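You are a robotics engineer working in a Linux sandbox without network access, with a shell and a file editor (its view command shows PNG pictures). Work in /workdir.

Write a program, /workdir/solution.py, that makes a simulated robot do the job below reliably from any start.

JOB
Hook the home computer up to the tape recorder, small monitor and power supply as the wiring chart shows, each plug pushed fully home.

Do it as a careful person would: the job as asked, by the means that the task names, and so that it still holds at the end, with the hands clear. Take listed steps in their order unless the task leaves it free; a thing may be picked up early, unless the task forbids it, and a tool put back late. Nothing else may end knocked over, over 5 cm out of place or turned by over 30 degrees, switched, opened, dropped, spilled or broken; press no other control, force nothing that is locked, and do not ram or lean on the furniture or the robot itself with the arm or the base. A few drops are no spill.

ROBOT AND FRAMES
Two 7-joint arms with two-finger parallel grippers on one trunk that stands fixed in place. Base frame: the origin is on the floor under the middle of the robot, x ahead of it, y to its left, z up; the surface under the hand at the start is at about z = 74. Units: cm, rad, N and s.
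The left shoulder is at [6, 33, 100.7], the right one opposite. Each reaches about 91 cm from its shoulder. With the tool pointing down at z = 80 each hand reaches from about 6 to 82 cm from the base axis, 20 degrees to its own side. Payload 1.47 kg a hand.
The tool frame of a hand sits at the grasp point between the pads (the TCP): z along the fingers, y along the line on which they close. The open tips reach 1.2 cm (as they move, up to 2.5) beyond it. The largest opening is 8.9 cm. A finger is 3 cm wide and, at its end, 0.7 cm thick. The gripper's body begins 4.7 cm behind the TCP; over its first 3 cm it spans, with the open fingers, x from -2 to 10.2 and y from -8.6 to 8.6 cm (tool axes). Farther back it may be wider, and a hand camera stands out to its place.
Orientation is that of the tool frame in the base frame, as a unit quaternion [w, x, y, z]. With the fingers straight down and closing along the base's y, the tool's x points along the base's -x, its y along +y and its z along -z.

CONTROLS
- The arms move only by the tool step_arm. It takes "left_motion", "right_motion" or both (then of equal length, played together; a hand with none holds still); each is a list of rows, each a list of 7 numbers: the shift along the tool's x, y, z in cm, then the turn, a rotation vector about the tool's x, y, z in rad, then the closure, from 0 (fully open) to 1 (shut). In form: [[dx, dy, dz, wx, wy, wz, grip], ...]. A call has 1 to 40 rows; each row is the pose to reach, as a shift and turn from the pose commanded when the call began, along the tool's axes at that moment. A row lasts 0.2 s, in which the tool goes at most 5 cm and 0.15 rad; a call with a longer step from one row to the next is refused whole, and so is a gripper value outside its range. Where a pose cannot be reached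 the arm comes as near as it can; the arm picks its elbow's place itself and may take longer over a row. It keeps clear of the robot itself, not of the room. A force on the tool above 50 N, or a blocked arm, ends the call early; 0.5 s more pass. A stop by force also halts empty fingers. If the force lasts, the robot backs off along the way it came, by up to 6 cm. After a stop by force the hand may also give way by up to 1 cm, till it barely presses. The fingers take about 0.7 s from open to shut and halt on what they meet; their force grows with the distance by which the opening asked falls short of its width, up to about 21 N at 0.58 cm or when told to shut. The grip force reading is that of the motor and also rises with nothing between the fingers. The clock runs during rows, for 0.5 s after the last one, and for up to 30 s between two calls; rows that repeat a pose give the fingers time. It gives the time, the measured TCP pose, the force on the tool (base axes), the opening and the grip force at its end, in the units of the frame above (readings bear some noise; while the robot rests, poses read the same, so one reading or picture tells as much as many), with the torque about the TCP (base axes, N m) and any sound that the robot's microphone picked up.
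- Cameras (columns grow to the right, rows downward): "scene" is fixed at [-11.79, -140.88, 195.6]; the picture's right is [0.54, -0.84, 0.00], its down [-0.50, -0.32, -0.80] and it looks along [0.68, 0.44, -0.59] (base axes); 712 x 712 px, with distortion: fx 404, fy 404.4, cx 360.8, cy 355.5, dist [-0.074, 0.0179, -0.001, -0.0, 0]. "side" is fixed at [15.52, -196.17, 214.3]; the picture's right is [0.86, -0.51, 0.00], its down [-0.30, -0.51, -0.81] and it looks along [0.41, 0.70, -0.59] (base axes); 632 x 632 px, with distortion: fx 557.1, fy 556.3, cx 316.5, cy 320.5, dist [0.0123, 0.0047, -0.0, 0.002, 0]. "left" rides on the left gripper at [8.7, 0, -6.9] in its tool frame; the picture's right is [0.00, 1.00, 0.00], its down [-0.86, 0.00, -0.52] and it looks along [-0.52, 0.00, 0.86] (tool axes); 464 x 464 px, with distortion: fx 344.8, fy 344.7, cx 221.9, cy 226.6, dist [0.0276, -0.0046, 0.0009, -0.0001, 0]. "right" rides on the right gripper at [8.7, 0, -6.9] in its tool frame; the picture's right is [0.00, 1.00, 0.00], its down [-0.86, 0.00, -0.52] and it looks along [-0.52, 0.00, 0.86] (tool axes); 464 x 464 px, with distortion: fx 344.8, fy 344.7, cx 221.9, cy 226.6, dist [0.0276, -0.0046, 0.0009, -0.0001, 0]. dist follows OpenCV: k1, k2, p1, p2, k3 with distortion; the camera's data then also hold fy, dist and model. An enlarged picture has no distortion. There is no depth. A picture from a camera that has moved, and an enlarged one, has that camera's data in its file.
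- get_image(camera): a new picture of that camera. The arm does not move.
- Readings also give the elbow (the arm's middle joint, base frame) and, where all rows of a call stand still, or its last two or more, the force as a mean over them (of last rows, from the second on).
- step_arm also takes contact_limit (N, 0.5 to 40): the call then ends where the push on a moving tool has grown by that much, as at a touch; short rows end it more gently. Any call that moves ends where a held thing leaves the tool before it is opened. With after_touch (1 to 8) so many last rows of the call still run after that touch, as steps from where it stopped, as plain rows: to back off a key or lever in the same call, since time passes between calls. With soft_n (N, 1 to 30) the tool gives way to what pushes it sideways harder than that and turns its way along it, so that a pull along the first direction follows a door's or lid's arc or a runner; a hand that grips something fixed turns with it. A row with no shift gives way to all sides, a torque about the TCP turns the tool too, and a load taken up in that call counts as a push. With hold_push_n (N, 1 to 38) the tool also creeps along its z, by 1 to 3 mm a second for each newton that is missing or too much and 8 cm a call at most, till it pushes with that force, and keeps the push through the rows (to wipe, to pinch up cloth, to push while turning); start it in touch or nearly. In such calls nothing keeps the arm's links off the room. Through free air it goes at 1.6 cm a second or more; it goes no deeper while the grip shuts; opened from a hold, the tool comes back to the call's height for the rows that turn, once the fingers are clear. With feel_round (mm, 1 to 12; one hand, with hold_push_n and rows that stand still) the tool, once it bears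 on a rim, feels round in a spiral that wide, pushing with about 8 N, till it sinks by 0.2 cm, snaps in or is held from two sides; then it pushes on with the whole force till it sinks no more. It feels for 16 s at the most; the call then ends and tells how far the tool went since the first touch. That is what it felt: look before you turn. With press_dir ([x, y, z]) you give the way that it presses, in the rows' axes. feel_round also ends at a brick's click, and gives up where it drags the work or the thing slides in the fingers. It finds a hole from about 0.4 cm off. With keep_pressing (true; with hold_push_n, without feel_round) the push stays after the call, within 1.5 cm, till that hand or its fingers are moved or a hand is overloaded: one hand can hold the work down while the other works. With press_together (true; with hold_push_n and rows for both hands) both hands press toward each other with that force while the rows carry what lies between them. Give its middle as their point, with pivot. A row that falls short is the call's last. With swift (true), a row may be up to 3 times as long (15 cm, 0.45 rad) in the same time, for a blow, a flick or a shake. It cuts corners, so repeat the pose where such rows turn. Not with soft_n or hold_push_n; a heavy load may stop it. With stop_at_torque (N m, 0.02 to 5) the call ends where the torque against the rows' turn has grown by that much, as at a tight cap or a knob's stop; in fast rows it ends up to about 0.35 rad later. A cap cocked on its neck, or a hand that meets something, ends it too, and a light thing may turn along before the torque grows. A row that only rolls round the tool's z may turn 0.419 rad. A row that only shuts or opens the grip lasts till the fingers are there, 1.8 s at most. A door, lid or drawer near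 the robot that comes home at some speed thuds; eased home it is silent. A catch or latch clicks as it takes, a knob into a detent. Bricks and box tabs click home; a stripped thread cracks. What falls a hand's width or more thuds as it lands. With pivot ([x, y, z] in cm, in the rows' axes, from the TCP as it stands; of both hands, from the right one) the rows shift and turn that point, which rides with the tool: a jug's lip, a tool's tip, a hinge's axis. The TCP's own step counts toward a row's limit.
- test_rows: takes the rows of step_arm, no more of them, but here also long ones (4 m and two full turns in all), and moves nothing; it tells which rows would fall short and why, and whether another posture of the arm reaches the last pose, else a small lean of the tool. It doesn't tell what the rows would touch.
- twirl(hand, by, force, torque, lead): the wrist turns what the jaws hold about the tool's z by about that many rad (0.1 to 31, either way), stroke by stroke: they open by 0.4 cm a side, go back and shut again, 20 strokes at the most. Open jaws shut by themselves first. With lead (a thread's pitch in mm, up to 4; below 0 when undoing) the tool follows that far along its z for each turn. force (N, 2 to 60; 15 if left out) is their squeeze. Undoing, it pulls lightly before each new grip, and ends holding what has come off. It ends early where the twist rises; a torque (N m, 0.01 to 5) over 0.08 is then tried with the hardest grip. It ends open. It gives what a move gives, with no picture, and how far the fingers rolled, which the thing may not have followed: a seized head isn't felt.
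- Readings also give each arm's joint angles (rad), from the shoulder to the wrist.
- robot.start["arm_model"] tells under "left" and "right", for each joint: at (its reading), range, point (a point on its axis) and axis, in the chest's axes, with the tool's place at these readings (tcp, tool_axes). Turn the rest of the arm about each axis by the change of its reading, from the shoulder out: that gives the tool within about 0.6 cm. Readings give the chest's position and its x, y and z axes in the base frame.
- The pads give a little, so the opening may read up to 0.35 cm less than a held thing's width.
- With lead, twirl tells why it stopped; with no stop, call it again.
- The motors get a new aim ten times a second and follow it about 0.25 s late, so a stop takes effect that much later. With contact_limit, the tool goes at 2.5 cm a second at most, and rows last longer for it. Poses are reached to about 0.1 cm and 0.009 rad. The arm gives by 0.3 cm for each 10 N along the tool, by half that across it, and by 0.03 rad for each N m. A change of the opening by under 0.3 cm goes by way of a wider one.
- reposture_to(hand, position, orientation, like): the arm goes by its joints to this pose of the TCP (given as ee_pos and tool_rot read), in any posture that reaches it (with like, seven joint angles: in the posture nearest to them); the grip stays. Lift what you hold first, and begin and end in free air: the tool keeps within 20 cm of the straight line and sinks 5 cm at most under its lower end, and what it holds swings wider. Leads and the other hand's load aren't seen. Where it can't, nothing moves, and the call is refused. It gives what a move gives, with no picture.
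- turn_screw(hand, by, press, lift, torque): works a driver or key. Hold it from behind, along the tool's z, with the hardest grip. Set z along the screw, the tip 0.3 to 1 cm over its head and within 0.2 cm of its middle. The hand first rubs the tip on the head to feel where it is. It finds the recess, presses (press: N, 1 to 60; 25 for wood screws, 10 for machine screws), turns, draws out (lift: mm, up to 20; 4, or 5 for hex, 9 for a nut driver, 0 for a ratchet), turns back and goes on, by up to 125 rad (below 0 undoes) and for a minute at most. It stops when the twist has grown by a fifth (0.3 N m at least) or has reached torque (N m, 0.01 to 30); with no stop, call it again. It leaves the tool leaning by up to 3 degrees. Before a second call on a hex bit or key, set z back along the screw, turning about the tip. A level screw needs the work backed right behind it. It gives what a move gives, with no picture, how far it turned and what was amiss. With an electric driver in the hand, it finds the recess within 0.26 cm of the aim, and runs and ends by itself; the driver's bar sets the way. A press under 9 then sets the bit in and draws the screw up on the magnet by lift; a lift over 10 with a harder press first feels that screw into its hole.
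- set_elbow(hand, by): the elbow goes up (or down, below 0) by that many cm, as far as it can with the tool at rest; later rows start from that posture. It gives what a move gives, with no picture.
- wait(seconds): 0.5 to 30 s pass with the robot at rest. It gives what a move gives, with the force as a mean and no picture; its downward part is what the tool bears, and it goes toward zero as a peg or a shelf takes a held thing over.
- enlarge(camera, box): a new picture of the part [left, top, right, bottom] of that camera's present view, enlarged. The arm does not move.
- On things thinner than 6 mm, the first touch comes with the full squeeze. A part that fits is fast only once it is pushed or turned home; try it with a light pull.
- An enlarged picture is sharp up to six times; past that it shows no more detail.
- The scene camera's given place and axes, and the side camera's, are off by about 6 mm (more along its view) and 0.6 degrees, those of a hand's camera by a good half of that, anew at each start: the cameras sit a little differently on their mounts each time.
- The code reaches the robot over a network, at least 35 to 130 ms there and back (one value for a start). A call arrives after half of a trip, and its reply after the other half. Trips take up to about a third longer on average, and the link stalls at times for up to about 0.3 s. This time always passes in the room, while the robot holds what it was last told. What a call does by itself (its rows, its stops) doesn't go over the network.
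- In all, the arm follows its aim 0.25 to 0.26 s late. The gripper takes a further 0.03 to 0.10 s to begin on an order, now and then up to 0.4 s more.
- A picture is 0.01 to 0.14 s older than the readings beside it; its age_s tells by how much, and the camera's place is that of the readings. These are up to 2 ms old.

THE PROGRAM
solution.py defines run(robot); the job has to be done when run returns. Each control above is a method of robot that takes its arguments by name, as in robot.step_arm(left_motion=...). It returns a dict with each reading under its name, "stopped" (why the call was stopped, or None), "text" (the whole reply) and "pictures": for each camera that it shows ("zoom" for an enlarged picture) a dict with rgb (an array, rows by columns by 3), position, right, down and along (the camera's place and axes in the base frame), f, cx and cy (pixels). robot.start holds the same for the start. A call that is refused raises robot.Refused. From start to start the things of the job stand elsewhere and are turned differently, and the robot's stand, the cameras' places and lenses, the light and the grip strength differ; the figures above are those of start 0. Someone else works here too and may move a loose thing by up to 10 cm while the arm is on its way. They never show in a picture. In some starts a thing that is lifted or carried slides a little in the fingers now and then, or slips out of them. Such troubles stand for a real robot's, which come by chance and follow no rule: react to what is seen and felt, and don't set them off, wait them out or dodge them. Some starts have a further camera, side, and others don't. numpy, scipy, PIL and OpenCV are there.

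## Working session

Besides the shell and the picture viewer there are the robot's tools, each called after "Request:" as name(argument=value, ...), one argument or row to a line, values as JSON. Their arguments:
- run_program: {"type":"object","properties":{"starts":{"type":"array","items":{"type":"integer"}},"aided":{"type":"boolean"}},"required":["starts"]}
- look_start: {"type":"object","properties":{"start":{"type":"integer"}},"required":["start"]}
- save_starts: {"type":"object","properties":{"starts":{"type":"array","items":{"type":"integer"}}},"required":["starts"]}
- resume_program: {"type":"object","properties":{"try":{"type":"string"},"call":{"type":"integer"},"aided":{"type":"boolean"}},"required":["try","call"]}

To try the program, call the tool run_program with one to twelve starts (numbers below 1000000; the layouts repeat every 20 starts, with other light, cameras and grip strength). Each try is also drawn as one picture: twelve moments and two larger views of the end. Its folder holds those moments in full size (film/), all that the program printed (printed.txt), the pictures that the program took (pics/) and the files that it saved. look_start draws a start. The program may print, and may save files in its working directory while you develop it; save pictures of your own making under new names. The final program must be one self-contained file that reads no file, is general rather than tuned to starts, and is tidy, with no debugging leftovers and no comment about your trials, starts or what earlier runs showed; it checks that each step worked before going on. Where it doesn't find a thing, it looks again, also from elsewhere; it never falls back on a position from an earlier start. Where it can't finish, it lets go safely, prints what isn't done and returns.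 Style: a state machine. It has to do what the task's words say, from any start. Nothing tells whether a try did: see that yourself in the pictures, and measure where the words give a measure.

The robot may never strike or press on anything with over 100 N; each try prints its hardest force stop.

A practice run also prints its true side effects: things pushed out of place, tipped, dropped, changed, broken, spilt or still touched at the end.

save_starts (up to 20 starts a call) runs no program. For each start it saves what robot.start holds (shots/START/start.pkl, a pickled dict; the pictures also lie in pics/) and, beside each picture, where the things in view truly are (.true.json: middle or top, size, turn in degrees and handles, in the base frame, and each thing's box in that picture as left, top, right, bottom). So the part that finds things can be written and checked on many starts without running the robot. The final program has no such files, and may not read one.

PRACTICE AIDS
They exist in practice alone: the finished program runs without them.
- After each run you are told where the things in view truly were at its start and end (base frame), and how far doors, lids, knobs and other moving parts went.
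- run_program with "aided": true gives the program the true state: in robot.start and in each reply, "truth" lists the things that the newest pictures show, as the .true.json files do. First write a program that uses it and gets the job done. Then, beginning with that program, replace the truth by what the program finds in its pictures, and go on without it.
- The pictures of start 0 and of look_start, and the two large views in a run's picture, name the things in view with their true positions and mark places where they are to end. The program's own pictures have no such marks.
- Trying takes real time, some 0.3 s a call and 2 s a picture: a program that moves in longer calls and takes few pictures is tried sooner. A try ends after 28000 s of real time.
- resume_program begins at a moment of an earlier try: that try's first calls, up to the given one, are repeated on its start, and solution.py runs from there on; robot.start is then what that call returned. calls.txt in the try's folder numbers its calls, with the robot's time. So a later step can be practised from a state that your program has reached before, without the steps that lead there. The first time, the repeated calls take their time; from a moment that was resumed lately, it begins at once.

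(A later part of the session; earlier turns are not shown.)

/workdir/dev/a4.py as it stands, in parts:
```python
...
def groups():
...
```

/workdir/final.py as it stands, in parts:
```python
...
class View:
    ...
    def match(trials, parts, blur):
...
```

Request:
run_program(
  starts=[100,102,103,104,107,108,112,115],
  aided=true,
)

```text
start 100: the program ran to its end; ended at 534 s after 316 calls; force stops 0; side effects: none; picture: runs/010_start100/film.png
truly, at the start (base frame, cm): white lead middle [50.6, 25.8, 74.3]; white plug middle [59.2, 31.2, 74.6], turned -91.0 degrees; white plug middle [58.4, 20.8, 74.6], turned -82.0 degrees; red lead middle [49.3, 28.8, 74.3]; red plug middle [62.3, 36.9, 74.6], turned -105.0 degrees; red plug middle [55.0, 16.0, 74.6], turned -98.0 degrees; yellow lead middle [45.0, -6.0, 74.3]; yellow plug middle [58.0, 6.9, 74.6], turned -102.0 degrees; yellow plug middle [51.3, -23.3, 74.6], turned -102.0 degrees; black lead middle [57.4, -8.0, 74.4]; black plug middle [61.4, 0.5, 74.6], turned -90.0 degrees
truly, at the end (base frame, cm): white lead middle [59.7, 25.8, 76.1]; white plug middle [67.3, 31.5, 77.0], turned -90.0 degrees; white plug middle [68.4, 20.5, 77.0], turned -90.0 degrees; red lead middle [58.6, 25.6, 75.4]; red plug middle [67.3, 37.5, 77.0], turned -90.0 degrees; red plug middle [68.3, 13.5, 77.0], turned -90.0 degrees; yellow lead middle [56.2, -6.8, 75.2]; yellow plug middle [68.1, 6.5, 77.0], turned -90.0 degrees; yellow plug middle [65.2, -22.1, 76.9], turned -99.0 degrees; black lead middle [60.0, -7.5, 74.9]; black plug middle [68.1, -0.5, 76.9], turned -90.0 degrees; tape recorder middle [79.3, 34.5, 77.3], turned -90.0 degrees; power supply middle [80.5, -11.5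, 78.5], turned -90.0 degrees; small monitor middle [75.7, -30.1, 84.5], turned -100.0 degrees; home computer middle [79.8, 10.0, 77.5], turned -90.0 degrees
HOOSE black/computer/POWER call 298 t 515 rt 868
FINAL_CHECK black/computer/POWER call 298 t 515 rt 868
   #299 repo l [-1.4 -1.   1.   2.3  0.9  1.4  2.4] p [45.67 32.98 99.94] F [ 0.4 -0.1 -0.3] w 2.56/0  
   #300 step l 4 p [45.68 32.95 99.97] F [0.8 0.8 0.9] w 8.85/0  
   calib left True [-0.08  0.34 -0.47]
   v083   v084   v085   devices 0.9s rec [68.56 34.43 74.  ] 1.0 (err [ 0.01 -0.07  0.  ] 1.0) q0.37; com [69.61 10.07 74.  ] 0.2 (err [0.06 0.07 0.  ] 0.2) q0.38; mon [ 65.59 -28.4   74.  ] -10.1 (err [ 0.25 -0.08  0.  ] -0.1) q0.44
   v086   ring None False true err False
   refit 0.7s [69.38  6.66 77.  ] 0.6 (err [-0.12  0.16  0.  ] 0.6) m 0.50 shift [0.06 0.09 0.  ] pitch 0.0 roll 2
   seated [-0.24  0.09  0.  ]
   v087   ring None False true err False
   refit 0.7s [69.35 13.62 77.02] -1.1 (err [-0.15  0.12  0.  ] -1.1 tp 1) m 0.50 shift [0.06 0.05 0.02] pitch -0.5 roll 21
   seated [-0.24  0.05  0.02]
   v088   ring None False true err False
   refit 0.8s [69.41 20.59 76.99] -0.2 (err [-0.19  0.09 -0.01] -0.2) m 0.50 shift [ 0.13  0.02 -0.01] pitch 0.2 roll 2
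   seated [-0.17  0.02 -0.01]
   v089   ring None False true err False
   refit 1.2s [68.33 37.64 77.07] -0.2 (err [-0.17  0.14  0.07] -0.2) m 0.58 shift [0.13 0.21 0.07] pitch -0.4 roll 2
   seated [-0.17  0.21  0.07]
   v090   ring None False true err False
   refit 1.0s [68.33 31.62 77.07] -0.5 (err [-0.17  0.12  0.07] -0.5) m 0.56 shift [0.03 0.19 0.07] pitch -0.5 roll 0
   seated [-0.27  0.19  0.07]
   #309 step r 5 p [63.48 -0.54 89.96] F [ 0.   0.1 -0.1] w 2.52/0  
   #310 repo r [-0.7 -0.3  1.2  2.1  0.2  1.  -2.7] p [45.61 -4.94 99.94] F [-0.1  0.2  0.4] w 2.52/0  
   #311 step r 4 p [45.61 -4.92 99.95] F [-0.2  0.4 -0.4] w 8.90/0  
   calib right True [-0.21 -0.16 -0.19]
   v091   v092   v093   devices 0.8s rec [68.56 34.43 74.  ] 1.0 (err [ 0.01 -0.07  0.  ] 1.0) q0.37; com [69.65  9.68 74.  ] -0.3 (err [ 0.1  -0.32  0.  ] -0.3) q0.39; mon [ 65.54 -28.47  74.  ] -7.4 (err [ 0.21 -0.15  0.  ] 2.6) q0.31
   v094   ring None False true err False
   refit 1.0s [ 66.3  -22.42  77.  ] -9.9 (err [-0.26 -0.15  0.06] -0.9 tp 2) m 0.55 shift [0.27 0.09 0.  ] pitch 0.0 roll -0
   seated [-0.03  0.09  0.  ]
   v095   ring None False true err False
   refit 0.9s [69.29 -0.64 77.06] -0.0 (err [-0.21 -0.14  0.12] -0.0 tp 2) m 0.51 shift [-0.02  0.18  0.06] pitch 0.1 roll 1
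   seated [-0.32  0.18  0.06]
FINISH black/computer/POWER call 316 t 532 rt 903
All plugs are home.
END calls 316 rt 903

start 102: the program ran to its end; ended at 502 s after 311 calls; force stops 0; side effects: none; picture: runs/010_start102/film.png
truly, at the start (base frame, cm): white lead middle [30.2, 29.8, 74.4]; white plug middle [39.5, 33.4, 74.6], turned -105.0 degrees; white plug middle [36.8, 22.4, 74.6], turned -103.0 degrees; red lead middle [30.3, 29.7, 74.4]; red plug middle [40.0, 41.0, 74.6], turned -92.0 degrees; red plug middle [39.5, 18.7, 74.6], turned -82.0 degrees; yellow lead middle [25.1, -7.1, 74.3]; yellow plug middle [37.9, 6.0, 74.6], turned -102.0 degrees; yellow plug middle [31.6, -24.3, 74.6], turned -102.0 degrees; black lead middle [37.4, -8.0, 74.4]; black plug middle [41.4, 0.5, 74.6], turned -90.0 degrees; power supply middle [60.5, -11.5, 78.5], turned -90.0 degrees; home computer middle [59.8, 10.0, 77.5], turned -90.0 degrees; small monitor middle [55.3, -28.2, 84.5], turned -88.0 degrees; tape recorder middle [59.3, 34.5, 77.3], turned -90.0 degrees
truly, at the end (base frame, cm): white lead middle [39.8, 25.8, 75.7]; white plug middle [47.3, 31.5, 77.0], turned -90.0 degrees; white plug middle [48.3, 20.5, 77.0], turned -90.0 degrees; red lead middle [38.8, 25.5, 75.6]; red plug middle [47.3, 37.5, 77.0], turned -90.0 degrees; red plug middle [48.3, 13.5, 77.0], turned -90.0 degrees; yellow lead middle [35.6, -7.4, 75.2]; yellow plug middle [48.1, 6.5, 77.0], turned -90.0 degrees; yellow plug middle [43.4, -22.4, 77.0], turned -88.0 degrees; black lead middle [40.0, -7.5, 75.0]; black plug middle [48.1, -0.5, 77.0], turned -91.0 degrees; tape recorder middle [59.3, 34.5, 77.3], turned -90.0 degrees; power supply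 middle [60.5, -11.5, 78.5], turned -90.0 degrees; small monitor middle [55.3, -28.2, 84.5], turned -88.0 degrees; home computer middle [59.8, 10.0, 77.5], turned -90.0 degrees
 ])] snap True
CHOOSE black/computer/POWER call 293 t 482 rt 811
FINAL_CHECK black/computer/POWER call 293 t 482 rt 811
   #294 repo l [-0.9 -1.3  0.6  2.7  0.7  1.5  2.4] p [31.99 33.04 99.95] F [ 0.2 -0.5 -0.7] w 2.52/0  
   #295 step l 4 p [32.02 33.05 99.97] F [ 0.  -0.5  0.1] w 8.90/0  
   calib left True [-0.27 -0.18  0.39]
   v076   v077   v078   devices 0.6s rec [48.65 34.33 74.  ] 0.0 (err [ 0.1  -0.17  0.  ] 0.0) q0.33; com [49.8   9.85 74.  ] 0.2 (err [ 0.25 -0.15  0.  ] 0.2) q0.41; mon [ 45.03 -28.49  74.  ] 2.3 (err [0.22 0.07 0.  ] 0.3) q0.48
   v079   ring None False true err False
   refit 1.0s [49.51 20.31 76.98] -1.0 (err [ 0.01 -0.19 -0.04] -1.0 tp 1) m 0.52 shift [ 0.04 -0.05 -0.02] pitch -0.4 roll 8
   seated [-0.26 -0.05 -0.02]
   v080   ring None False true err False
   refit 1.2s [48.59 31.37 77.  ] -0.2 (err [ 0.09 -0.13  0.  ] -0.2) m 0.54 shift [0.24 0.04 0.  ] pitch 0.0 roll -2
   seated [-0.06  0.04  0.  ]
   v081   ring None False true err False
   refit 1.3s [48.62 37.41 77.  ] -0.1 (err [ 0.12 -0.09  0.  ] -0.1) m 0.57 shift [0.27 0.08 0.  ] pitch 0.0 roll 0
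   seated [-0.03  0.08  0.  ]
   v082   ring None False true err False
   refit 1.4s [49.61 13.22 77.  ] -0.7 (err [ 0.11 -0.28  0.  ] -0.7) m 0.55 shift [ 0.12 -0.13  0.  ] pitch 0.0 roll -3
   seated [-0.18 -0.13  0.  ]
   #303 step r 5 p [43.66 -0.47 89.79] F [-0.3 -0.5  0. ] w 2.55/0  
   #304 repo r [ 0.1 -0.6  0.7  2.4  0.2  1.1 -2.5] p [31.96 -5.15 99.96] F [-0.3  0.2  0.1] w 2.55/0  
   #305 step r 4 p [32.   -5.15 99.99] F [-0.2  0.8 -0.4] w 8.86/0  
   calib right True [ 0.43  0.11 -0.44]
   v083   v084   v085   devices 0.7s rec [48.65 34.33 74.  ] 0.0 (err [ 0.1  -0.17  0.  ] 0.0) q0.33; com [49.74  9.97 74.  ] -0.1 (err [ 0.19 -0.03  0.  ] -0.1) q0.36; mon [ 45.12 -28.51  74.  ] 2.2 (err [0.32 0.05 0.  ] 0.2) q0.31
   v086   ring None False true err False
   refit 0.9s [49.54 -0.37 77.06] -0.3 (err [0.04 0.16 0.06] 0.7) m 0.46 shift [0.12 0.16 0.06] pitch -0.1 roll 1
   seated [-0.18  0.16  0.06]
   v087   ring None False true err False
   refit 1.2s [49.62  6.7  77.  ] 0.2 (err [0.12 0.2  0.  ] 0.2) m 0.53 shift [0.18 0.23 0.  ] pitch -0.0 roll 2
   seated [-0.12  0.23  0.  ]
   v088   ring None False true err False
   refit 1.3s [ 44.68 -22.26  77.1 ] 0.4 (err [-0.12  0.1   0.07] -1.6 tp 1) m 0.48 shift [0.1  0.27 0.1 ] pitch -0.7 roll 2
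   seated [-0.2   0.27  0.1 ]
FINISH black/computer/POWER call 311 t 498 rt 849
All plugs are home.
END calls 311 rt 849

start 103: the program ran to its end; ended at 455 s after 255 calls; force stops 0; side effects: none; picture: runs/010_start103/film.png
truly, at the start (base frame, cm): white lead middle [52.1, 24.9, 74.3]; white plug middle [58.8, 32.4, 74.6], turned -78.0 degrees; white plug middle [61.3, 20.6, 74.6], turned -78.0 degrees; red lead middle [41.9, 21.4, 74.2]; red plug middle [47.9, 35.3, 74.6], turned -74.0 degrees; red plug middle [54.3, 12.6, 74.6], turned -74.0 degrees; yellow lead middle [46.5, -9.5, 74.3]; yellow plug middle [53.5, 7.4, 74.6], turned -80.0 degrees; yellow plug middle [58.9, -23.1, 74.6], turned -80.0 degrees; black lead middle [57.4, -8.0, 74.4]; black plug middle [61.4, 0.5, 74.6], turned -90.0 degrees; power supply middle [80.5, -11.5, 78.5], turned -90.0 degrees; small monitor middle [78.8, -28.5, 84.5], turned -90.0 degrees; tape recorder middle [77.6, 34.6, 77.3], turned -89.0 degrees
truly, at the end (base frame, cm): white lead middle [59.4, 25.7, 76.0]; white plug middle [66.9, 31.4, 77.0], turned -89.0 degrees; white plug middle [68.2, 20.5, 77.0], turned -92.0 degrees; red lead middle [58.0, 25.3, 75.4]; red plug middle [66.7, 37.3, 77.0], turned -88.0 degrees; red plug middle [68.0, 13.5, 77.0], turned -92.0 degrees; yellow lead middle [52.9, -5.4, 74.7]; yellow plug middle [67.5, 6.5, 76.9], turned -93.0 degrees; yellow plug middle [59.2, -19.3, 74.6], turned -88.0 degrees; black lead middle [57.4, -8.0, 74.4]; black plug middle [61.4, 0.5, 74.6], turned -90.0 degrees; small monitor middle [78.8, -28.5, 84.5], turned -90.0 degrees; power supply middle [80.5, -11.5, 78.5], turned -90.0 degrees; home computer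 middle [79.3, 9.6, 77.5], turned -92.0 degrees; steel dish middle [73.5, -57.5, 86.6], turned -90.0 degrees; blue wiping cloth middle [57.3, -62.2, 85.1]
-23.25  92.95] 2
   #238 repo r [-0.1 -0.8  0.2  2.4  0.2  1.4 -3. ] p [ 34.01 -25.05 106.99] F [-0.2  0.7  0.2] w 2.55/0  
   #239 repo r [-1.5 -0.7  1.5  2.2  1.   0.8  2.5] p [ 57.8  -23.3   92.96] F [ 0.  -0.8 -0.5] w 2.55/0  
   #240 step r 4 p [ 57.85 -23.3   85.82] F [ 0.7 -1.3 -0.3] w 2.55/0  
   v062   track ['[ 68.74 -28.28  74.  ] 0.1 (err [0.44 0.22 0.  ] 0.1)']
   plugs 0.7s yellow [ 60.25 -23.34  74.6 ] -5.8 (err [0.05 0.02 0.  ] 0.2) q1.87
CHOOSE yellow/monitor/VIDEO call 241 t 429 rt 728
   plan 0.6s ('right', array([21.,  0.,  0.]), (2.5, 0.25), 40, True)
APPROACH yellow/monitor/VIDEO call 241 t 429 rt 728
   #242 step r 4 p [ 54.88 -23.28  89.75] F [ 0.5  0.  -0.4] w 2.55/0  
   #243 repo r [-1.5 -0.7  1.6  2.2  0.9  0.7  2.9] p [ 57.73 -23.09  92.95] F [ 0.5 -0.2 -0.7] w 2.55/0  
   #244 step r 4 p [ 57.85 -23.06  85.84] F [ 0.5 -0.5  0.3] w 2.55/0  
   v063   track ['[ 68.67 -28.38  74.  ] -0.4 (err [0.37 0.12 0.  ] -0.4)']
   plugs 0.9s yellow [ 60.25 -23.38  74.6 ] -5.1 (err [ 0.06 -0.03  0.  ] 0.9) q1.85
GRASP yellow/monitor/VIDEO call 245 t 434 rt 734
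   #246 step r 4 p [ 57.68 -23.17  79.41] F [ 0.1 -0.7  0.6] w 2.55/0  
   v064   refit 0.3s [ 60.29 -23.38  74.6 ] -5.5 (err [ 0.1  -0.02  0.  ] 0.5) m 0.48 shift [0.04 0.01 0.  ] pitch 0.0 roll 0
   #248 step r 6 p [ 57.79 -23.15  76.9 ] F [0.3 0.8 0.4] w 2.47/0  
   #249 step r 4 p [ 57.79 -23.16  76.91] F [-0.6 -0.7  0.7] w 1.44/22  
   v065   refit 1.9s [ 60.33 -23.44  74.6 ] -6.2 (err [ 0.14  0.02 -0.  ] -0.2) m 0.39 shift [ 0.05 -0.04  0.  ] pitch 1.6 roll 3
   held [ 60.14 -23.42  74.7 ] -6.2 (err [-0.06  0.02  0.1 ] -0.2)
LAY_DOWN yellow/monitor/VIDEO call 250 t 442 rt 744
   #251 step r 15 p [ 58.31 -19.3   77.73] F [ 0.5 -0.7  0.1] w 1.44/22  
   #252 step r 3 p [ 58.19 -19.29  76.95] F [ 0.4 -0.6  0. ] w 1.44/22  
   #253 step r 4 p [ 58.18 -19.3   76.95] F [-0.2 -0.3  0.9] w 2.52/0  
   #254 step r 8 p [ 55.18 -19.54  89.99] F [0.1 0.2 0.2] w 2.52/0  
   v066   track ['[ 68.67 -28.38  74.  ] -0.4 (err [0.37 0.12 0.  ] -0.4)']
   plugs 0.5s yellow [ 60.51 -19.29  74.6 ] 2.6 (err [-0.09 -0.03  0.  ] 0.6) q1.78
CHOOSE yellow/monitor/VIDEO call 255 t 455 rt 763
   plan 0.6s ('right', array([21.,  0.,  0.]), (2.5, 0.25), 40, True)
APPROACH yellow/monitor/VIDEO call 255 t 455 rt 763
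DEV ABORT
FINISH yellow/monitor/VIDEO call 255 t 455 rt 763
Not done: the yellow plug into the monitor's VIDEO socket.
Not done: the black plug into the computer's POWER socket.
END calls 255 rt 763

start 104: the program ran to its end; ended at 356 s after 210 calls; force stops 0; side effects: none; picture: runs/010_start104/film.png
truly, at the start (base frame, cm): white lead middle [38.1, 18.8, 74.3]; white plug middle [46.4, 24.5, 74.6], turned -92.0 degrees; white plug middle [46.0, 12.5, 74.6], turned -92.0 degrees; red lead middle [45.4, 33.3, 74.3]; red plug middle [55.9, 44.1, 74.6], turned -95.0 degrees; red plug middle [53.8, 20.7, 74.6], turned -95.0 degrees; yellow lead middle [39.9, -0.9, 74.3]; yellow plug middle [54.1, 12.6, 74.6], turned -108.0 degrees; yellow plug middle [44.8, -16.9, 74.6], turned -108.0 degrees; black lead middle [47.4, -8.0, 74.4]; black plug middle [51.4, 0.5, 74.6], turned -90.0 degrees; small monitor middle [68.6, -28.2, 84.5], turned -91.0 degrees; power supply middle [70.5, -11.5, 78.5], turned -90.0 degrees; tape recorder middle [69.3, 34.5, 77.3], turned -90.0 degrees; home computer middle [69.0, 10.2, 77.5], turned -92.0 degrees
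truly, at the end (base frame, cm): white lead middle [45.4, 30.0, 77.2]; white plug middle [51.4, 33.7, 77.0], turned -96.0 degrees; white plug middle [54.9, 23.6, 77.0], turned -93.0 degrees; red lead middle [42.2, 41.5, 74.3]; red plug middle [55.6, 47.5, 74.6], turned -111.0 degrees; red plug middle [48.0, 29.8, 74.6], turned -97.0 degrees; yellow lead middle [39.6, -0.8, 74.3]; yellow plug middle [53.5, 13.0, 74.6], turned -109.0 degrees; yellow plug middle [44.8, -16.9, 74.6], turned -108.0 degrees; black lead middle [47.4, -8.0, 74.4]; black plug middle [51.4, 0.5, 74.6], turned -90.0 degrees; tape recorder middle [63.7, 35.4, 77.3], turned -96.0 degrees; home computer middle [66.0, 12.5, 77.5], turned -93.0 degrees; blue wiping cloth middle [47.3, -62.2, 85.1]; small monitor middle [68.6, -28.2, 84.5], turned -91.0 degrees
 p [44.12 29.72 89.98] F [ 0.3  0.1 -0.3] w 2.47/0  
   v077   track ['[55.7  13.01 74.  ] -2.8 (err [-0.06 -0.03  0.  ] 0.2)']
   plugs 0.5s red [49.15 29.69 74.6 ] -6.4 (err [-0.26  0.1   0.  ] 0.6) q1.82
CHOOSE red/computer/MIC call 195 t 336 rt 659
   plan 0.3s ('left', array([6., 0., 0.]), (2.5, 0.35), -55, True)
APPROACH red/computer/MIC call 195 t 336 rt 659
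   #196 repo l [-1.4 -0.9  1.2  2.3  0.9  1.2  2.4] p [47.07 29.9  92.76] F [ 0.1 -0.1 -1.1] w 2.47/0  
   #197 step l 4 p [47.11 29.92 85.78] F [0.3 1.4 0.8] w 2.47/0  
   v078   track ['[55.72 12.97 74.  ] -2.7 (err [-0.04 -0.07  0.  ] 0.3)']
   plugs 0.5s red [49.17 29.65 74.6 ] -6.2 (err [-0.23  0.07  0.  ] 0.8) q1.76
GRASP red/computer/MIC call 198 t 339 rt 663
   #199 step l 4 p [47.12 29.86 79.33] F [ 0.5  0.6 -0.2] w 2.47/0  
   v079   refit 0.2s [49.27 29.64 74.6 ] -6.8 (err [-0.13  0.08  0.  ] 0.2) m 0.44 shift [0.1  0.01 0.  ] pitch 0.0 roll 0
   #201 step l 6 p [47.27 29.89 76.94] F [ 0.4 -0.4  4.7] w 2.47/0  
   #202 step l 2 p [47.28 29.89 76.91] F [0.3 0.9 7. ] w 2.47/0  
   #203 step l 2 p [47.23 29.91 76.89] F [ 1.5 -1.3  9.9] w 2.54/0  
   #204 step l 2 p [47.23 29.9  76.86] F [ 2.5 -1.2 12.1] w 2.54/1  
   #205 step l 4 p [47.21 29.71 76.81] F [-0.1 -4.3 12.7] w 1.44/28  
   v080   refit 1.4s [49.23 29.48 74.61] -6.6 (err [-0.06  0.02  0.01] 0.4) m 0.39 shift [-0.02  0.01  0.  ] pitch -0.1 roll -0
   held [49.23 29.48 74.62] -6.6 (err [-0.07  0.02  0.02] 0.4)
CARRY red/computer/MIC call 206 t 350 rt 685
   #207 step l 20 p [46.97 29.91 78.02] F [-1.3 -0.8  0. ] w 0.00/21 stopped in row 3 (left hand): the held thing left the tool 
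LAY_DOWN red/computer/MIC call 207 t 353 rt 691
   #208 step l 4 p [46.96 29.91 78.  ] F [-1.3 -0.1  0.7] w 2.48/0  
   #209 step l 7 p [43.95 29.93 89.9 ] F [0.2 0.  0.9] w 2.48/0  
   v081   track ['[55.71 12.89 74.  ] -2.6 (err [-0.05 -0.15  0.  ] 0.4)']
   plugs 0.5s red [48.91 29.66 74.6 ] -6.7 (err [-0.28 -0.02  0.  ] 0.3) q1.82
CHOOSE red/computer/MIC call 210 t 356 rt 697
   plan 0.3s ('left', array([6., 0., 0.]), (2.5, 0.35), -55, True)
APPROACH red/computer/MIC call 210 t 356 rt 698
DEV ABORT
FINISH red/computer/MIC call 210 t 356 rt 698
Not done: the red plug into the recorder's MIC socket.
Not done: the red plug into the computer's MIC socket.
Not done: the yellow plug into the computer's VIDEO socket.
Not done: the yellow plug into the monitor's VIDEO socket.
Not done: the black plug into the computer's POWER socket.
END calls 210 rt 698

start 107: the program ran to its end; ended at 458 s after 267 calls; force stops 0; side effects: none; picture: runs/010_start107/film.png
truly, at the start (base frame, cm): white lead middle [33.1, 17.5, 74.4]; white plug middle [40.5, 24.3, 74.6], turned -85.0 degrees; white plug middle [41.8, 12.3, 74.6], turned -84.0 degrees; red lead middle [31.5, 28.5, 74.3]; red plug middle [41.8, 39.6, 74.6], turned -94.0 degrees; red plug middle [40.2, 16.1, 74.6], turned -93.0 degrees; yellow lead middle [23.7, -7.9, 74.3]; yellow plug middle [32.0, 8.4, 74.6], turned -84.0 degrees; yellow plug middle [35.0, -22.4, 74.6], turned -84.0 degrees; black lead middle [34.8, -8.3, 74.4]; black plug middle [38.7, 0.1, 74.6], turned -90.0 degrees; tape recorder middle [59.3, 34.5, 77.3], turned -90.0 degrees; power supply middle [57.9, -11.8, 78.5], turned -90.0 degrees; small monitor middle [57.7, -29.7, 84.5], turned -96.0 degrees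; home computer middle [59.7, 9.7, 77.5], turned -90.0 degrees
truly, at the end (base frame, cm): white lead middle [39.7, 25.7, 76.2]; white plug middle [47.3, 31.5, 77.0], turned -90.0 degrees; white plug middle [48.3, 20.2, 77.0], turned -90.0 degrees; red lead middle [38.7, 25.3, 75.4]; red plug middle [48.3, 13.2, 77.0], turned -90.0 degrees; yellow lead middle [36.9, -7.2, 75.4]; yellow plug middle [48.1, 6.2, 77.0], turned -90.0 degrees; yellow plug middle [46.7, -22.2, 77.0], turned -96.0 degrees; black lead middle [34.8, -8.3, 74.4]; black plug middle [38.7, 0.1, 74.6], turned -90.0 degrees; small monitor middle [57.7, -29.7, 84.5], turned -96.0 degrees; power supply middle [57.9, -11.8, 78.5], turned -90.0 degrees; steel dish middle [53.5, -57.5, 86.6], turned -90.0 degrees; home computer middle [59.8, 9.7, 77.5], turned -90.0 degrees; blue wiping cloth middle [37.3, -62.2, 85.1]; alcohol bottle middle [63.0, -57.0, 91.4], turned -90.0 degrees
03  0.09  0.01] 0.9) m 0.39 shift [0.01 0.03 0.01] pitch -0.6 roll 6
   held [ 36.41 -22.63  74.65] -4.1 (err [-0.1   0.08  0.05] 0.9)
CARRY yellow/monitor/VIDEO call 248 t 428 rt 730
   #249 step r 13 p [ 40.84 -21.73  81.8 ] F [0.4 0.4 0. ] w 1.43/28  
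   v091   track ['[ 47.63 -28.47  74.  ] -6.9 (err [0.35 0.17 0.  ] -0.9)']
   #251 step r 8 p [ 43.46 -21.95  78.54] F [ 0.4 -0.1  0.2] w 1.43/28  
AIM yellow/monitor/VIDEO call 251 t 438 rt 751
   v092   ring [ 48.19 -22.41  77.  ] [-0.16  0.08  0.  ] true err [0.28 0.26 0.  ]
   refit 0.3s [ 45.97 -22.31  76.31] -7.0 (err [-0.01 -0.04  0.01] -0.0) m 0.46 shift [ 0.08 -0.06  0.  ] pitch 0.7 roll -1
   held [ 45.9  -22.23  76.31] -6.6 (err [-0.09  0.03  0.01] 0.4)
PUSH yellow/monitor/VIDEO call 252 t 438 rt 753
   #253 step r 4 p [ 44.41 -21.96  79.21] F [-1.   0.5 -0.1] w 1.43/28  
   #254 step r 3 p [ 44.63 -21.96  79.2 ] F [-1.1  0.2 -1.1] w 1.43/28  
   #255 step r 3 p [ 44.81 -22.02  79.21] F [-3.   1.8 -0.9] w 1.43/28  
   #256 step r 3 p [ 44.94 -22.03  79.22] F [-3.5  2.  -1.5] w 1.43/28  
   #257 step r 3 p [ 45.05 -22.01  79.2 ] F [-6.7  1.1  0. ] w 1.43/28  
   #258 step r 3 p [ 45.15 -22.06  79.2 ] F [-9.2  3.6  1.3] w 1.43/28  
   #259 step r 3 p [ 45.5  -22.08  79.21] F [-8.4  2.3  0.6] w 1.43/28  ['heard: snap']
   #260 step r 3 p [ 45.62 -22.09  79.21] F [-10.3   2.9   2.3] w 1.43/28  
   #261 step r 3 p [ 45.61 -22.1   79.2 ] F [-15.3   2.1   2.4] w 1.43/28  
RELEASE yellow/monitor/VIDEO call 261 t 450 rt 775
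   #262 step r 2 p [ 45.61 -22.1   79.21] F [-1.3  0.1  0. ] w 1.43/28  
   #263 step r 4 p [ 45.61 -22.1   79.2 ] F [-0.1  0.5 -0.2] w 2.55/0  
   #264 step r 6 p [ 44.99 -22.01  84.2 ] F [-0.7  0.  -0.3] w 2.55/0  
VERIFY yellow/monitor/VIDEO call 264 t 455 rt 779
   v093   track ['[ 47.45 -28.58  74.  ] -6.4 (err [0.19 0.04 0.  ] -0.4)']
   v094   ring None False true err False
   refit 1.1s [ 47.94 -22.43  77.  ] -6.2 (err [-0.14 -0.1  -0.02] -0.2 tp 1) m 0.48 shift [0.11 0.16 0.  ] pitch 0.0 roll 2
   seated [-0.19  0.16  0.  ]
The yellow plug is in the monitor's VIDEO socket.
   TRUE gap [array([0.18, 0.31, 0.02])] snap True
CHOOSE yellow/monitor/VIDEO call 266 t 455 rt 783
SURVEY red/computer/MIC call 266 t 455 rt 783
DEV ABORT
FINISH red/computer/MIC call 266 t 455 rt 783
Not done: the red plug into the computer's MIC socket.
Not done: the black plug into the computer's POWER socket.
   #267 step r 5 p [ 42.05 -22.14  90.03] F [ 0.2 -0.3  0.5] w 2.55/0  
END calls 267 rt 785

start 108: the program ran to its end; ended at 433 s after 256 calls; force stops 0; side effects: none; picture: runs/010_start108/film.png
truly, at the start (base frame, cm): white lead middle [32.5, 25.6, 74.3]; white plug middle [38.3, 33.9, 74.6], turned -71.0 degrees; white plug middle [42.1, 22.6, 74.6], turned -71.0 degrees; red lead middle [29.7, 25.1, 74.3]; red plug middle [37.1, 38.2, 74.6], turned -80.0 degrees; red plug middle [41.1, 15.1, 74.6], turned -80.0 degrees; yellow lead middle [24.4, -1.2, 74.3]; yellow plug middle [38.2, 10.9, 74.6], turned -106.0 degrees; yellow plug middle [29.5, -18.8, 74.6], turned -106.0 degrees; black lead middle [35.0, -7.2, 74.4]; black plug middle [39.4, 1.1, 74.6], turned -93.0 degrees; power supply middle [57.9, -12.0, 78.5], turned -93.0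 degrees; small monitor middle [58.5, -28.8, 84.5], turned -89.0 degrees; home computer middle [59.5, 10.0, 77.5], turned -90.0 degrees; tape recorder middle [59.3, 34.5, 77.3], turned -90.0 degrees
truly, at the end (base frame, cm): white lead middle [39.6, 25.9, 76.0]; white plug middle [47.3, 31.5, 77.0], turned -90.0 degrees; white plug middle [48.3, 20.6, 77.0], turned -90.0 degrees; red lead middle [38.5, 25.6, 75.4]; red plug middle [47.3, 37.5, 77.0], turned -90.0 degrees; red plug middle [48.2, 13.7, 77.0], turned -92.0 degrees; yellow lead middle [24.4, -1.2, 74.3]; yellow plug middle [38.2, 10.9, 74.6], turned -106.0 degrees; yellow plug middle [29.5, -18.8, 74.6], turned -106.0 degrees; black lead middle [35.0, -7.2, 74.4]; black plug middle [39.4, 1.1, 74.6], turned -93.0 degrees; home computer middle [59.6, 10.0, 77.5], turned -91.0 degrees; tape recorder middle [59.3, 34.5, 77.3], turned -90.0 degrees; power supply middle [57.9, -12.0, 78.5], turned -93.0 degrees; small monitor middle [58.5, -28.8, 84.5], turned -89.0 degrees; blue wiping cloth middle [37.3, -62.2, 85.1]
28  
   #231 step l 2 p [45.88 13.61 79.36] F [-0.6  0.7 -0.4] w 1.38/28  
   #232 step l 2 p [45.7  13.61 79.33] F [ 0.  -0.1 -0.4] w 1.38/28  
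   #233 step l 3 p [45.96 13.58 79.2 ] F [-0.4 -0.9 -0.1] w 1.38/27  
   #234 step l 3 p [46.   13.56 79.2 ] F [-6.1  0.9  3.2] w 1.38/27  
   #235 step l 3 p [46.07 13.56 79.26] F [-9.3  1.4  3.3] w 1.38/28  
   #236 step l 1 p [45.5  13.54 79.19] F [0.  0.2 0. ] w 1.38/28  
   #237 step l 2 p [45.7  13.65 79.42] F [-0.5  0.7  0.4] w 1.38/28  
   #238 step l 2 p [45.82 13.55 79.54] F [-0.6 -0.2 -1.3] w 1.38/28  
   #239 step l 2 p [45.81 13.68 79.49] F [ 0.5  0.5 -0.3] w 1.38/28  
   #240 step l 3 p [46.06 13.64 79.41] F [-0.6 -0.3 -0.7] w 1.38/28  
   #241 step l 3 p [46.2  13.63 79.44] F [0.  0.  0.3] w 1.31/28  
   #242 step l 3 p [46.41 13.64 79.46] F [-2.8  0.7 -0.5] w 1.31/29  
   #243 step l 3 p [46.66 13.64 79.45] F [-1.8  2.3 -2.9] w 1.31/28  
   #244 step l 3 p [46.78 13.64 79.45] F [-4.5  2.9  1. ] w 1.31/28  
   #245 step l 3 p [46.9  13.62 79.44] F [-9.4  2.3  1.6] w 1.31/28  
   #246 step l 3 p [47.17 13.63 79.38] F [-8.1  1.5  0.5] w 1.31/28  ['heard: snap']
   #247 step l 3 p [47.33 13.64 79.4 ] F [-8.1  1.1 -0.4] w 1.31/28  
   #248 step l 3 p [47.43 13.63 79.43] F [-11.2   1.    1.6] w 1.31/28  
   #249 step l 3 p [47.44 13.65 79.41] F [-16.6   0.3   4.6] w 1.31/28  
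RELEASE red/computer/MIC call 249 t 426 rt 768
   #250 step l 2 p [47.43 13.65 79.42] F [-0.4  0.1  0.3] w 1.31/28  
   #251 step l 4 p [47.43 13.65 79.42] F [ 0.1 -0.6 -0.4] w 2.48/0  
   #252 step l 6 p [46.8  13.63 84.55] F [ 0.1 -0.8  0.5] w 2.48/0  
VERIFY red/computer/MIC call 252 t 431 rt 773
   v094   track ['[49.47 10.13 74.  ] -0.8 (err [ 0.12 -0.05  0.  ] 0.2)']
   v095   ring [50.97 12.72 77.  ] [ 1.46 -0.89  0.  ] true err [ 1.57 -0.93  0.  ]
   seated None
   #255 step l 5 p [43.84 13.7  90.03] F [ 0.5 -0.2  0.2] w 2.48/0  
   v096   track ['[49.47 10.13 74.  ] -0.8 (err [ 0.12 -0.05  0.  ] 0.2)']
   plugs 0.2s red 
   TRUE gap [array([-0.01, -0.02,  0.02])] snap True
CHOOSE red/computer/MIC call 256 t 433 rt 777
SURVEY red/computer/MIC call 256 t 433 rt 777
DEV ABORT
FINISH red/computer/MIC call 256 t 433 rt 777
Not done: the white plug into the computer's EAR socket.
Not done: the red plug into the computer's MIC socket.
Not done: the yellow plug into the computer's VIDEO socket.
Not done: the yellow plug into the monitor's VIDEO socket.
Not done: the black plug into the computer's POWER socket.
END calls 256 rt 777

start 112: the program ran to its end; ended at 266 s after 134 calls; force stops 0; side effects: none; picture: runs/010_start112/film.png
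truly, at the start (base frame, cm): white lead middle [33.5, 25.9, 74.3]; white plug middle [41.3, 32.3, 74.6], turned -87.0 degrees; white plug middle [41.9, 20.3, 74.6], turned -87.0 degrees; red lead middle [28.9, 33.1, 74.3]; red plug middle [42.6, 39.3, 74.6], turned -116.0 degrees; red plug middle [32.3, 18.3, 74.6], turned -116.0 degrees; yellow lead middle [31.3, -7.3, 74.3]; yellow plug middle [43.3, 6.5, 74.6], turned -99.0 degrees; yellow plug middle [38.7, -24.2, 74.6], turned -99.0 degrees; black lead middle [37.4, -8.0, 74.4]; black plug middle [41.4, 0.5, 74.6], turned -90.0 degrees; tape recorder middle [59.0, 33.8, 77.3], turned -89.0 degrees; power supply middle [60.5, -11.5, 78.5], turned -90.0 degrees; small monitor middle [55.1, -27.6, 84.5], turned -90.0 degrees; home computer middle [59.8, 10.0, 77.5], turned -90.0 degrees
truly, at the end (base frame, cm): white lead middle [39.2, 27.7, 76.1]; white plug middle [47.2, 30.5, 76.9], turned -89.0 degrees; white plug middle [41.3, 32.6, 75.4], turned 15.0 degrees; red lead middle [28.9, 33.1, 74.3]; red plug middle [42.6, 39.3, 74.6], turned -116.0 degrees; red plug middle [32.3, 18.3, 74.6], turned -116.0 degrees; yellow lead middle [31.3, -7.3, 74.3]; yellow plug middle [43.3, 6.5, 74.6], turned -99.0 degrees; yellow plug middle [38.7, -24.2, 74.6], turned -99.0 degrees; black lead middle [37.4, -8.0, 74.4]; black plug middle [41.4, 0.5, 74.6], turned -90.0 degrees; small monitor middle [55.1, -27.6, 84.5], turned -90.0 degrees; tape recorder middle [59.1, 33.7, 77.3], turned -89.0 degrees; power supply middle [60.5, -11.5, 78.5], turned -90.0 degrees; home computer middle [59.8, 10.0, 77.5], turned -90.0 degrees
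.6 (err [-23.1   1.9   0. ] 88.6) q0.72
   plugs 1.9s red [43.66 38.67 74.6 ] -29.6 (err [ 0.03 -0.1   0.  ] -3.6) q1.73; [33.3  17.79 74.6 ] -24.4 (err [-0.08 -0.02  0.  ] 1.6) q1.63
   plugs 1.9s white [41.83 33.51 74.6 ] 103.8 (err [-0.16 -0.75 -0.34] -1.2 tp -29) q1.37
   plugs 1.9s yellow [44.68  6.22 74.6 ] -11.5 (err [ 0.01 -0.06  0.  ] -2.5) q1.75; [ 39.94 -24.51  74.6 ] -10.6 (err [-0.13 -0.11  0.  ] -1.6) q1.73
   #131 repo r [ 1.4 -1.  -0.6  2.6 -0.7  1.3 -2. ] p [ 32.06 -17.96 100.  ] F [-0.6  0.3  0.2] w 8.87/0  
   calib right True [ 0.53 -0.2  -0.73]
   v065   v066   v067   devices 2.0s rec [48.35 33.47 74.  ] 0.9 (err [ 0.   -0.04  0.  ] -0.1) q0.08; com [49.65  9.98 74.  ] -0.0 (err [ 0.1  -0.02  0.  ] -0.0) q0.51; mon [ 44.86 -27.58  74.  ] -0.0 (err [0.26 0.02 0.  ] -0.0) q0.52
   wall 50.37182225962415
   plugs 2.3s black [42.72  0.38 74.6 ] -0.5 (err [-0.08 -0.12  0.  ] -0.5) q1.94; [40.78 30.48 74.6 ] -90.4 (err [-2.02 29.98  0.  ] -90.4) q1.12; [ 19.46 -22.54  74.6 ] -93.8 (err [-23.34 -23.04   0.  ] -93.8) q1.05; [19.4  29.64 74.6 ] 95.1 (err [-23.4   29.14   0.  ] 95.1) q0.90; [ 19.39 -10.29  74.6 ] 95.2 (err [-23.41 -10.79   0.  ] 95.2) q0.86; [19.41 20.33 74.6 ] -95.2 (err [-23.39  19.83   0.  ] -95.2) q0.82; [19.4  26.01 74.6 ] 95.7 (err [-23.4   25.51   0.  ] 95.7) q0.80; [19.45 -9.09 74.6 ] -94.9 (err [-23.35  -9.59   0.  ] -94.9) q0.79; [19.7  2.4 74.6] 88.6 (err [-23.1   1.9   0. ] 88.6) q0.72
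   plugs 2.3s red [43.66 38.67 74.6 ] -29.6 (err [ 0.03 -0.1   0.  ] -3.6) q1.73; [33.3  17.79 74.6 ] -24.4 (err [-0.08 -0.02  0.  ] 1.6) q1.63
   plugs 2.3s white [41.83 33.51 74.6 ] 103.8 (err [-0.16 -0.75 -0.34] -1.2 tp -29) q1.37
   plugs 2.3s yellow [ 40.   -24.47  74.6 ] -8.5 (err [-0.08 -0.07  0.  ] 0.5) q1.76; [44.68  6.22 74.6 ] -11.5 (err [ 0.01 -0.06  0.  ] -2.5) q1.75
CHOOSE white/computer/EAR call 134 t 266 rt 498
   plan 0.3s ('left', array([  0., 195.,   8.]), (2.6285714285714286, -0.2), -42, False)
APPROACH white/computer/EAR call 134 t 266 rt 498
DEV ABORT
FINISH white/computer/EAR call 134 t 266 rt 498
Not done: the white plug into the recorder's EAR socket.
Not done: the white plug into the computer's EAR socket.
Not done: the red plug into the recorder's MIC socket.
Not done: the red plug into the computer's MIC socket.
Not done: the yellow plug into the computer's VIDEO socket.
Not done: the yellow plug into the monitor's VIDEO socket.
Not done: the black plug into the computer's POWER socket.
END calls 134 rt 498

start 115: the program ran to its end; ended at 634 s after 408 calls; force stops 0; side effects: none; picture: runs/010_start115/film.png
truly, at the start (base frame, cm): white lead middle [40.8, 35.3, 74.3]; white plug middle [44.2, 44.8, 74.6], turned -56.0 degrees; white plug middle [50.9, 34.8, 74.6], turned -56.0 degrees; red lead middle [35.8, 38.7, 74.3]; red plug middle [45.6, 50.1, 74.6], turned -92.0 degrees; red plug middle [45.0, 26.6, 74.6], turned -92.0 degrees; yellow lead middle [41.9, 2.0, 74.3]; yellow plug middle [54.0, 15.9, 74.6], turned -94.0 degrees; yellow plug middle [50.0, -14.6, 74.6], turned -102.0 degrees; black lead middle [48.8, 3.9, 74.4]; black plug middle [56.2, 6.4, 74.6], turned -132.0 degrees;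 power supply middle [69.1, -1.3, 78.5], turned -90.0 degrees; small monitor middle [68.8, -18.5, 84.5], turned -90.0 degrees; home computer middle [69.6, 19.8, 77.5], turned -90.0 degrees; tape recorder middle [68.5, 44.7, 77.3], turned -89.0 degrees
truly, at the end (base frame, cm): white lead middle [49.7, 35.8, 76.0]; white plug middle [57.3, 41.7, 77.0], turned -89.0 degrees; white plug middle [58.2, 30.2, 77.0], turned -90.0 degrees; red lead middle [48.6, 35.4, 75.4]; red plug middle [57.2, 47.7, 77.0], turned -89.0 degrees; red plug middle [58.3, 23.3, 77.0], turned -90.0 degrees; yellow lead middle [47.3, 2.2, 75.4]; yellow plug middle [58.1, 16.3, 77.0], turned -90.0 degrees; yellow plug middle [57.1, -12.3, 77.0], turned -90.0 degrees; black lead middle [49.2, 2.4, 74.9]; black plug middle [58.1, 9.2, 77.0], turned -90.0 degrees; power supply middle [69.1, -1.3, 78.5], turned -90.0 degrees; tape recorder middle [69.2, 44.9, 77.3], turned -89.0 degrees; small monitor middle [68.8, -18.5, 84.5], turned -90.0 degrees; home computer middle [69.7, 19.8, 77.5], turned -90.0 degrees

CHOOSE black/computer/POWER call 390 t 607 rt 1105
FINAL_CHECK black/computer/POWER call 390 t 607 rt 1105
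   #391 repo l [-1.4 -1.1  0.7  2.6  0.8  1.4  2.1] p [ 35.66  42.86 100.  ] F [ 0.2  0.4 -0.2] w 2.82/0  
   #392 step l 4 p [ 35.65  42.87 100.01] F [-0.4 -0.8  0.1] w 8.89/0  
   calib left True [-0.01  0.35 -0.03]
   v079   v080   v081   devices 1.9s rec [58.29 44.56 74.  ] 4.4 (err [-0.16 -0.15  0.  ] 3.4) q0.37; com [59.55 19.89 74.  ] 0.4 (err [0.1  0.09 0.  ] 0.4) q0.30; mon [ 58.44 -18.06  74.  ] 1.4 (err [0.14 0.44 0.  ] 1.4) q0.48
   v082   ring None False true err False
   refit 2.0s [59.34 30.44 76.98] 0.3 (err [-0.06  0.24 -0.02] 0.3) m 0.52 shift [ 0.16  0.05 -0.02] pitch 0.1 roll -1
   seated [-0.14  0.05 -0.02]
   v083   ring None False true err False
   refit 2.0s [58.14 47.92 77.13] 1.5 (err [-0.26  0.2   0.13] 0.5) m 0.60 shift [0.4  0.36 0.13] pitch -1.1 roll 2
   seated [0.1  0.36 0.13]
   v084   ring None False true err False
   refit 1.4s [58.39 41.91 77.  ] 0.6 (err [-0.11  0.2   0.  ] -0.4) m 0.57 shift [0.19 0.35 0.  ] pitch 0.0 roll -1
   seated [-0.11  0.35  0.  ]
   v085   ring None False true err False
   refit 0.9s [59.22 16.59 77.08] -0.9 (err [-0.28  0.29  0.06] -0.9 tp 1) m 0.51 shift [-0.05  0.21  0.08] pitch -0.5 roll 3
   seated [-0.35  0.21  0.08]
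   v086   ring None False true err False
   refit 1.5s [59.29 23.46 77.02] -0.7 (err [-0.21  0.16  0.02] -0.7) m 0.54 shift [0.06 0.07 0.02] pitch -0.4 roll 0
   seated [-0.24  0.07  0.02]
   #401 step r 5 p [53.87  9.07 89.97] F [ 0.4  0.3 -0.3] w 2.51/0  
   #402 repo r [-0.6 -0.5  1.3  2.   0.4  1.1 -2.5] p [ 35.5    4.89 100.02] F [-0.8  1.1 -0.4] w 2.51/0  
   #403 step r 4 p [ 35.52   4.88 100.02] F [-1.  -0.2 -0.7] w 8.90/0  
   calib right True [-0.11 -0.2  -0.28]
   v087   v088   v089   devices 1.1s rec [58.29 44.56 74.  ] 4.4 (err [-0.16 -0.15  0.  ] 3.4) q0.37; com [59.66 20.02 74.  ] 0.0 (err [0.21 0.22 0.  ] 0.0) q0.35; mon [ 58.44 -18.06  74.  ] 1.4 (err [0.14 0.44 0.  ] 1.4) q0.29
   v090   ring None False true err False
   refit 1.6s [ 58.34 -12.17  77.  ] -0.5 (err [-0.16  0.13 -0.02] -0.5 tp 1) m 0.59 shift [ 0.35 -0.11  0.  ] pitch 0.0 roll 1
   seated [ 0.05 -0.11  0.  ]
   v091   ring None False true err False
   refit 1.1s [59.47  9.43 77.03] 1.1 (err [-0.03  0.23  0.03] 1.1) m 0.49 shift [ 0.11 -0.09  0.03] pitch -0.4 roll 1
   seated [-0.19 -0.09  0.03]
FINISH black/computer/POWER call 408 t 629 rt 1148
All plugs are home.
END calls 408 rt 1148
```

```bash
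cd /workdir; cat > dev/seq.py <<'E'
import sys,glob,re,os
for d in sorted(glob.glob('runs/'+sys.argv[1])):
    f=d+'/log.txt' if os.path.exists(d+'/log.txt') else d+'/printed.txt'
    out=[];last=None
    for l in open(f):
        m=re.match(r'([A-Z_]{3,}) (\S+) call (\d+)',l)
        if m:
            s,link,c=m.groups()
            if s!='CHOOSE' and link!=last and link!='None': out.append('\n  '+'/'.join(x[:3] for x in link.split('/'))+'@'+c+':'); last=link
            out.append({'CHOOSE':'.','APPROACH':'a','GRASP':'g','CARRY':'c','AIM':'i','PUSH':'P','RELEASE':'r','VERIFY':'v','LAY_DOWN':'L','SURVEY':'S','FINAL_CHECK':'F','TOUCH_TABLE':'T','FIRST_LOOK':'','FINISH':'Z'}.get(s,s))
        elif 'left the tool' in l: out.append('(drop)')
        elif 'SLID' in l: out.append('(slid)')
        elif 'REFUSED' in l: out.append('(ref)')
        elif l.startswith('   plan') and 'False' in l: out.append('(resc)')
        elif l.startswith('   plan') and 'None' in l: out.append('(noplan)')
        elif l.startswith('   route') and 'None' in l: out.append('(noroute)')
        elif l.startswith('The '): out.append('OK')
        elif 'heard' in l and 'snap' not in l: out.append('(%s)'%l.split('heard:')[1].strip(" ']\n"))
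        elif l.startswith(('All plugs','DEV ABORT','END','Traceback')): out.append(' '+l.strip())
    s=''.join(out)
    s=re.sub(r'\n  \S+@\d+:agciPrvOK\.','+',s)
    print(d[5:],s)
E
python3 dev/seq.py '010*'
```

```text
010_start100 ST.
  whi/rec/EAR@17:agci(slid)L.agciPrvOK.
  whi/com/EAR@65:a.agciPrvOK.+
  red/com/MIC@130:agci(slid)L.agc(drop)L.agciPrvOK.
  yel/com/VID@187:a(ref).agci(slid)L.agciPrvOK.+
  bla/com/POW@269:a(ref).agciPrvOK.FZ All plugs are home. END calls 316 rt 903
010_start102 ST.++
  red/rec/MIC@80:a.agciPrvOK.
  red/com/MIC@118:a.S.agciPrvOK.+
  yel/mon/VID@196:agL.agci(slid)L.agciPrvOK.
  bla/com/POW@256:a.agciPrvOK.FZ All plugs are home. END calls 311 rt 849
010_start103 ST.+(resc)
  whi/com/EAR@49:a.agciPrvOK.
  red/rec/MIC@83:agci(slid)L.agciPrvOK.
  red/com/MIC@133:a.agciPrvOK.
  yel/com/VID@171:a(ref).agci(slid)L.agciPrvgPrvOK.
  yel/mon/VID@236:a.agL.a DEV ABORTZ END calls 255 rt 763
010_start104 ST.+(resc)
  whi/com/EAR@49:a.agciPrvOK.(noplan).
  red/rec/MIC@91:agcL.S.agL(drop).
  red/com/MIC@170:agc(drop)L.agcL.agc(drop)L.a DEV ABORTZ END calls 210 rt 698
010_start107 ST.+(resc)
  whi/com/EAR@47:a.agL.agciPrvOK.+
  red/com/MIC@125:agciPrv.(noplan).S.++
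  red/com/MIC@266:S DEV ABORTZ END calls 267 rt 785
010_start108 ST.
  whi/rec/EAR@29:agc(drop)L.agciP(drop).agciPrvOK.
  whi/com/EAR@96:S.agciP.S.+
  red/com/MIC@215:agciPrv.S DEV ABORTZ END calls 256 rt 777
010_start112 ST.
  whi/rec/EAR@21:agciP.(noplan).agcL.(resc)ag.(resc)ag.
  whi/com/EAR@79:a.(noplan).S.(resc)a DEV ABORTZ END calls 134 rt 498
010_start115 ST.+(resc)
  whi/com/EAR@57:a.agciPrvOK.++++
  bla/com/POW@219:a(noroute).agciPL.agciPL.agciPrvOK.FZ All plugs are home. END calls 408 rt 1148
```

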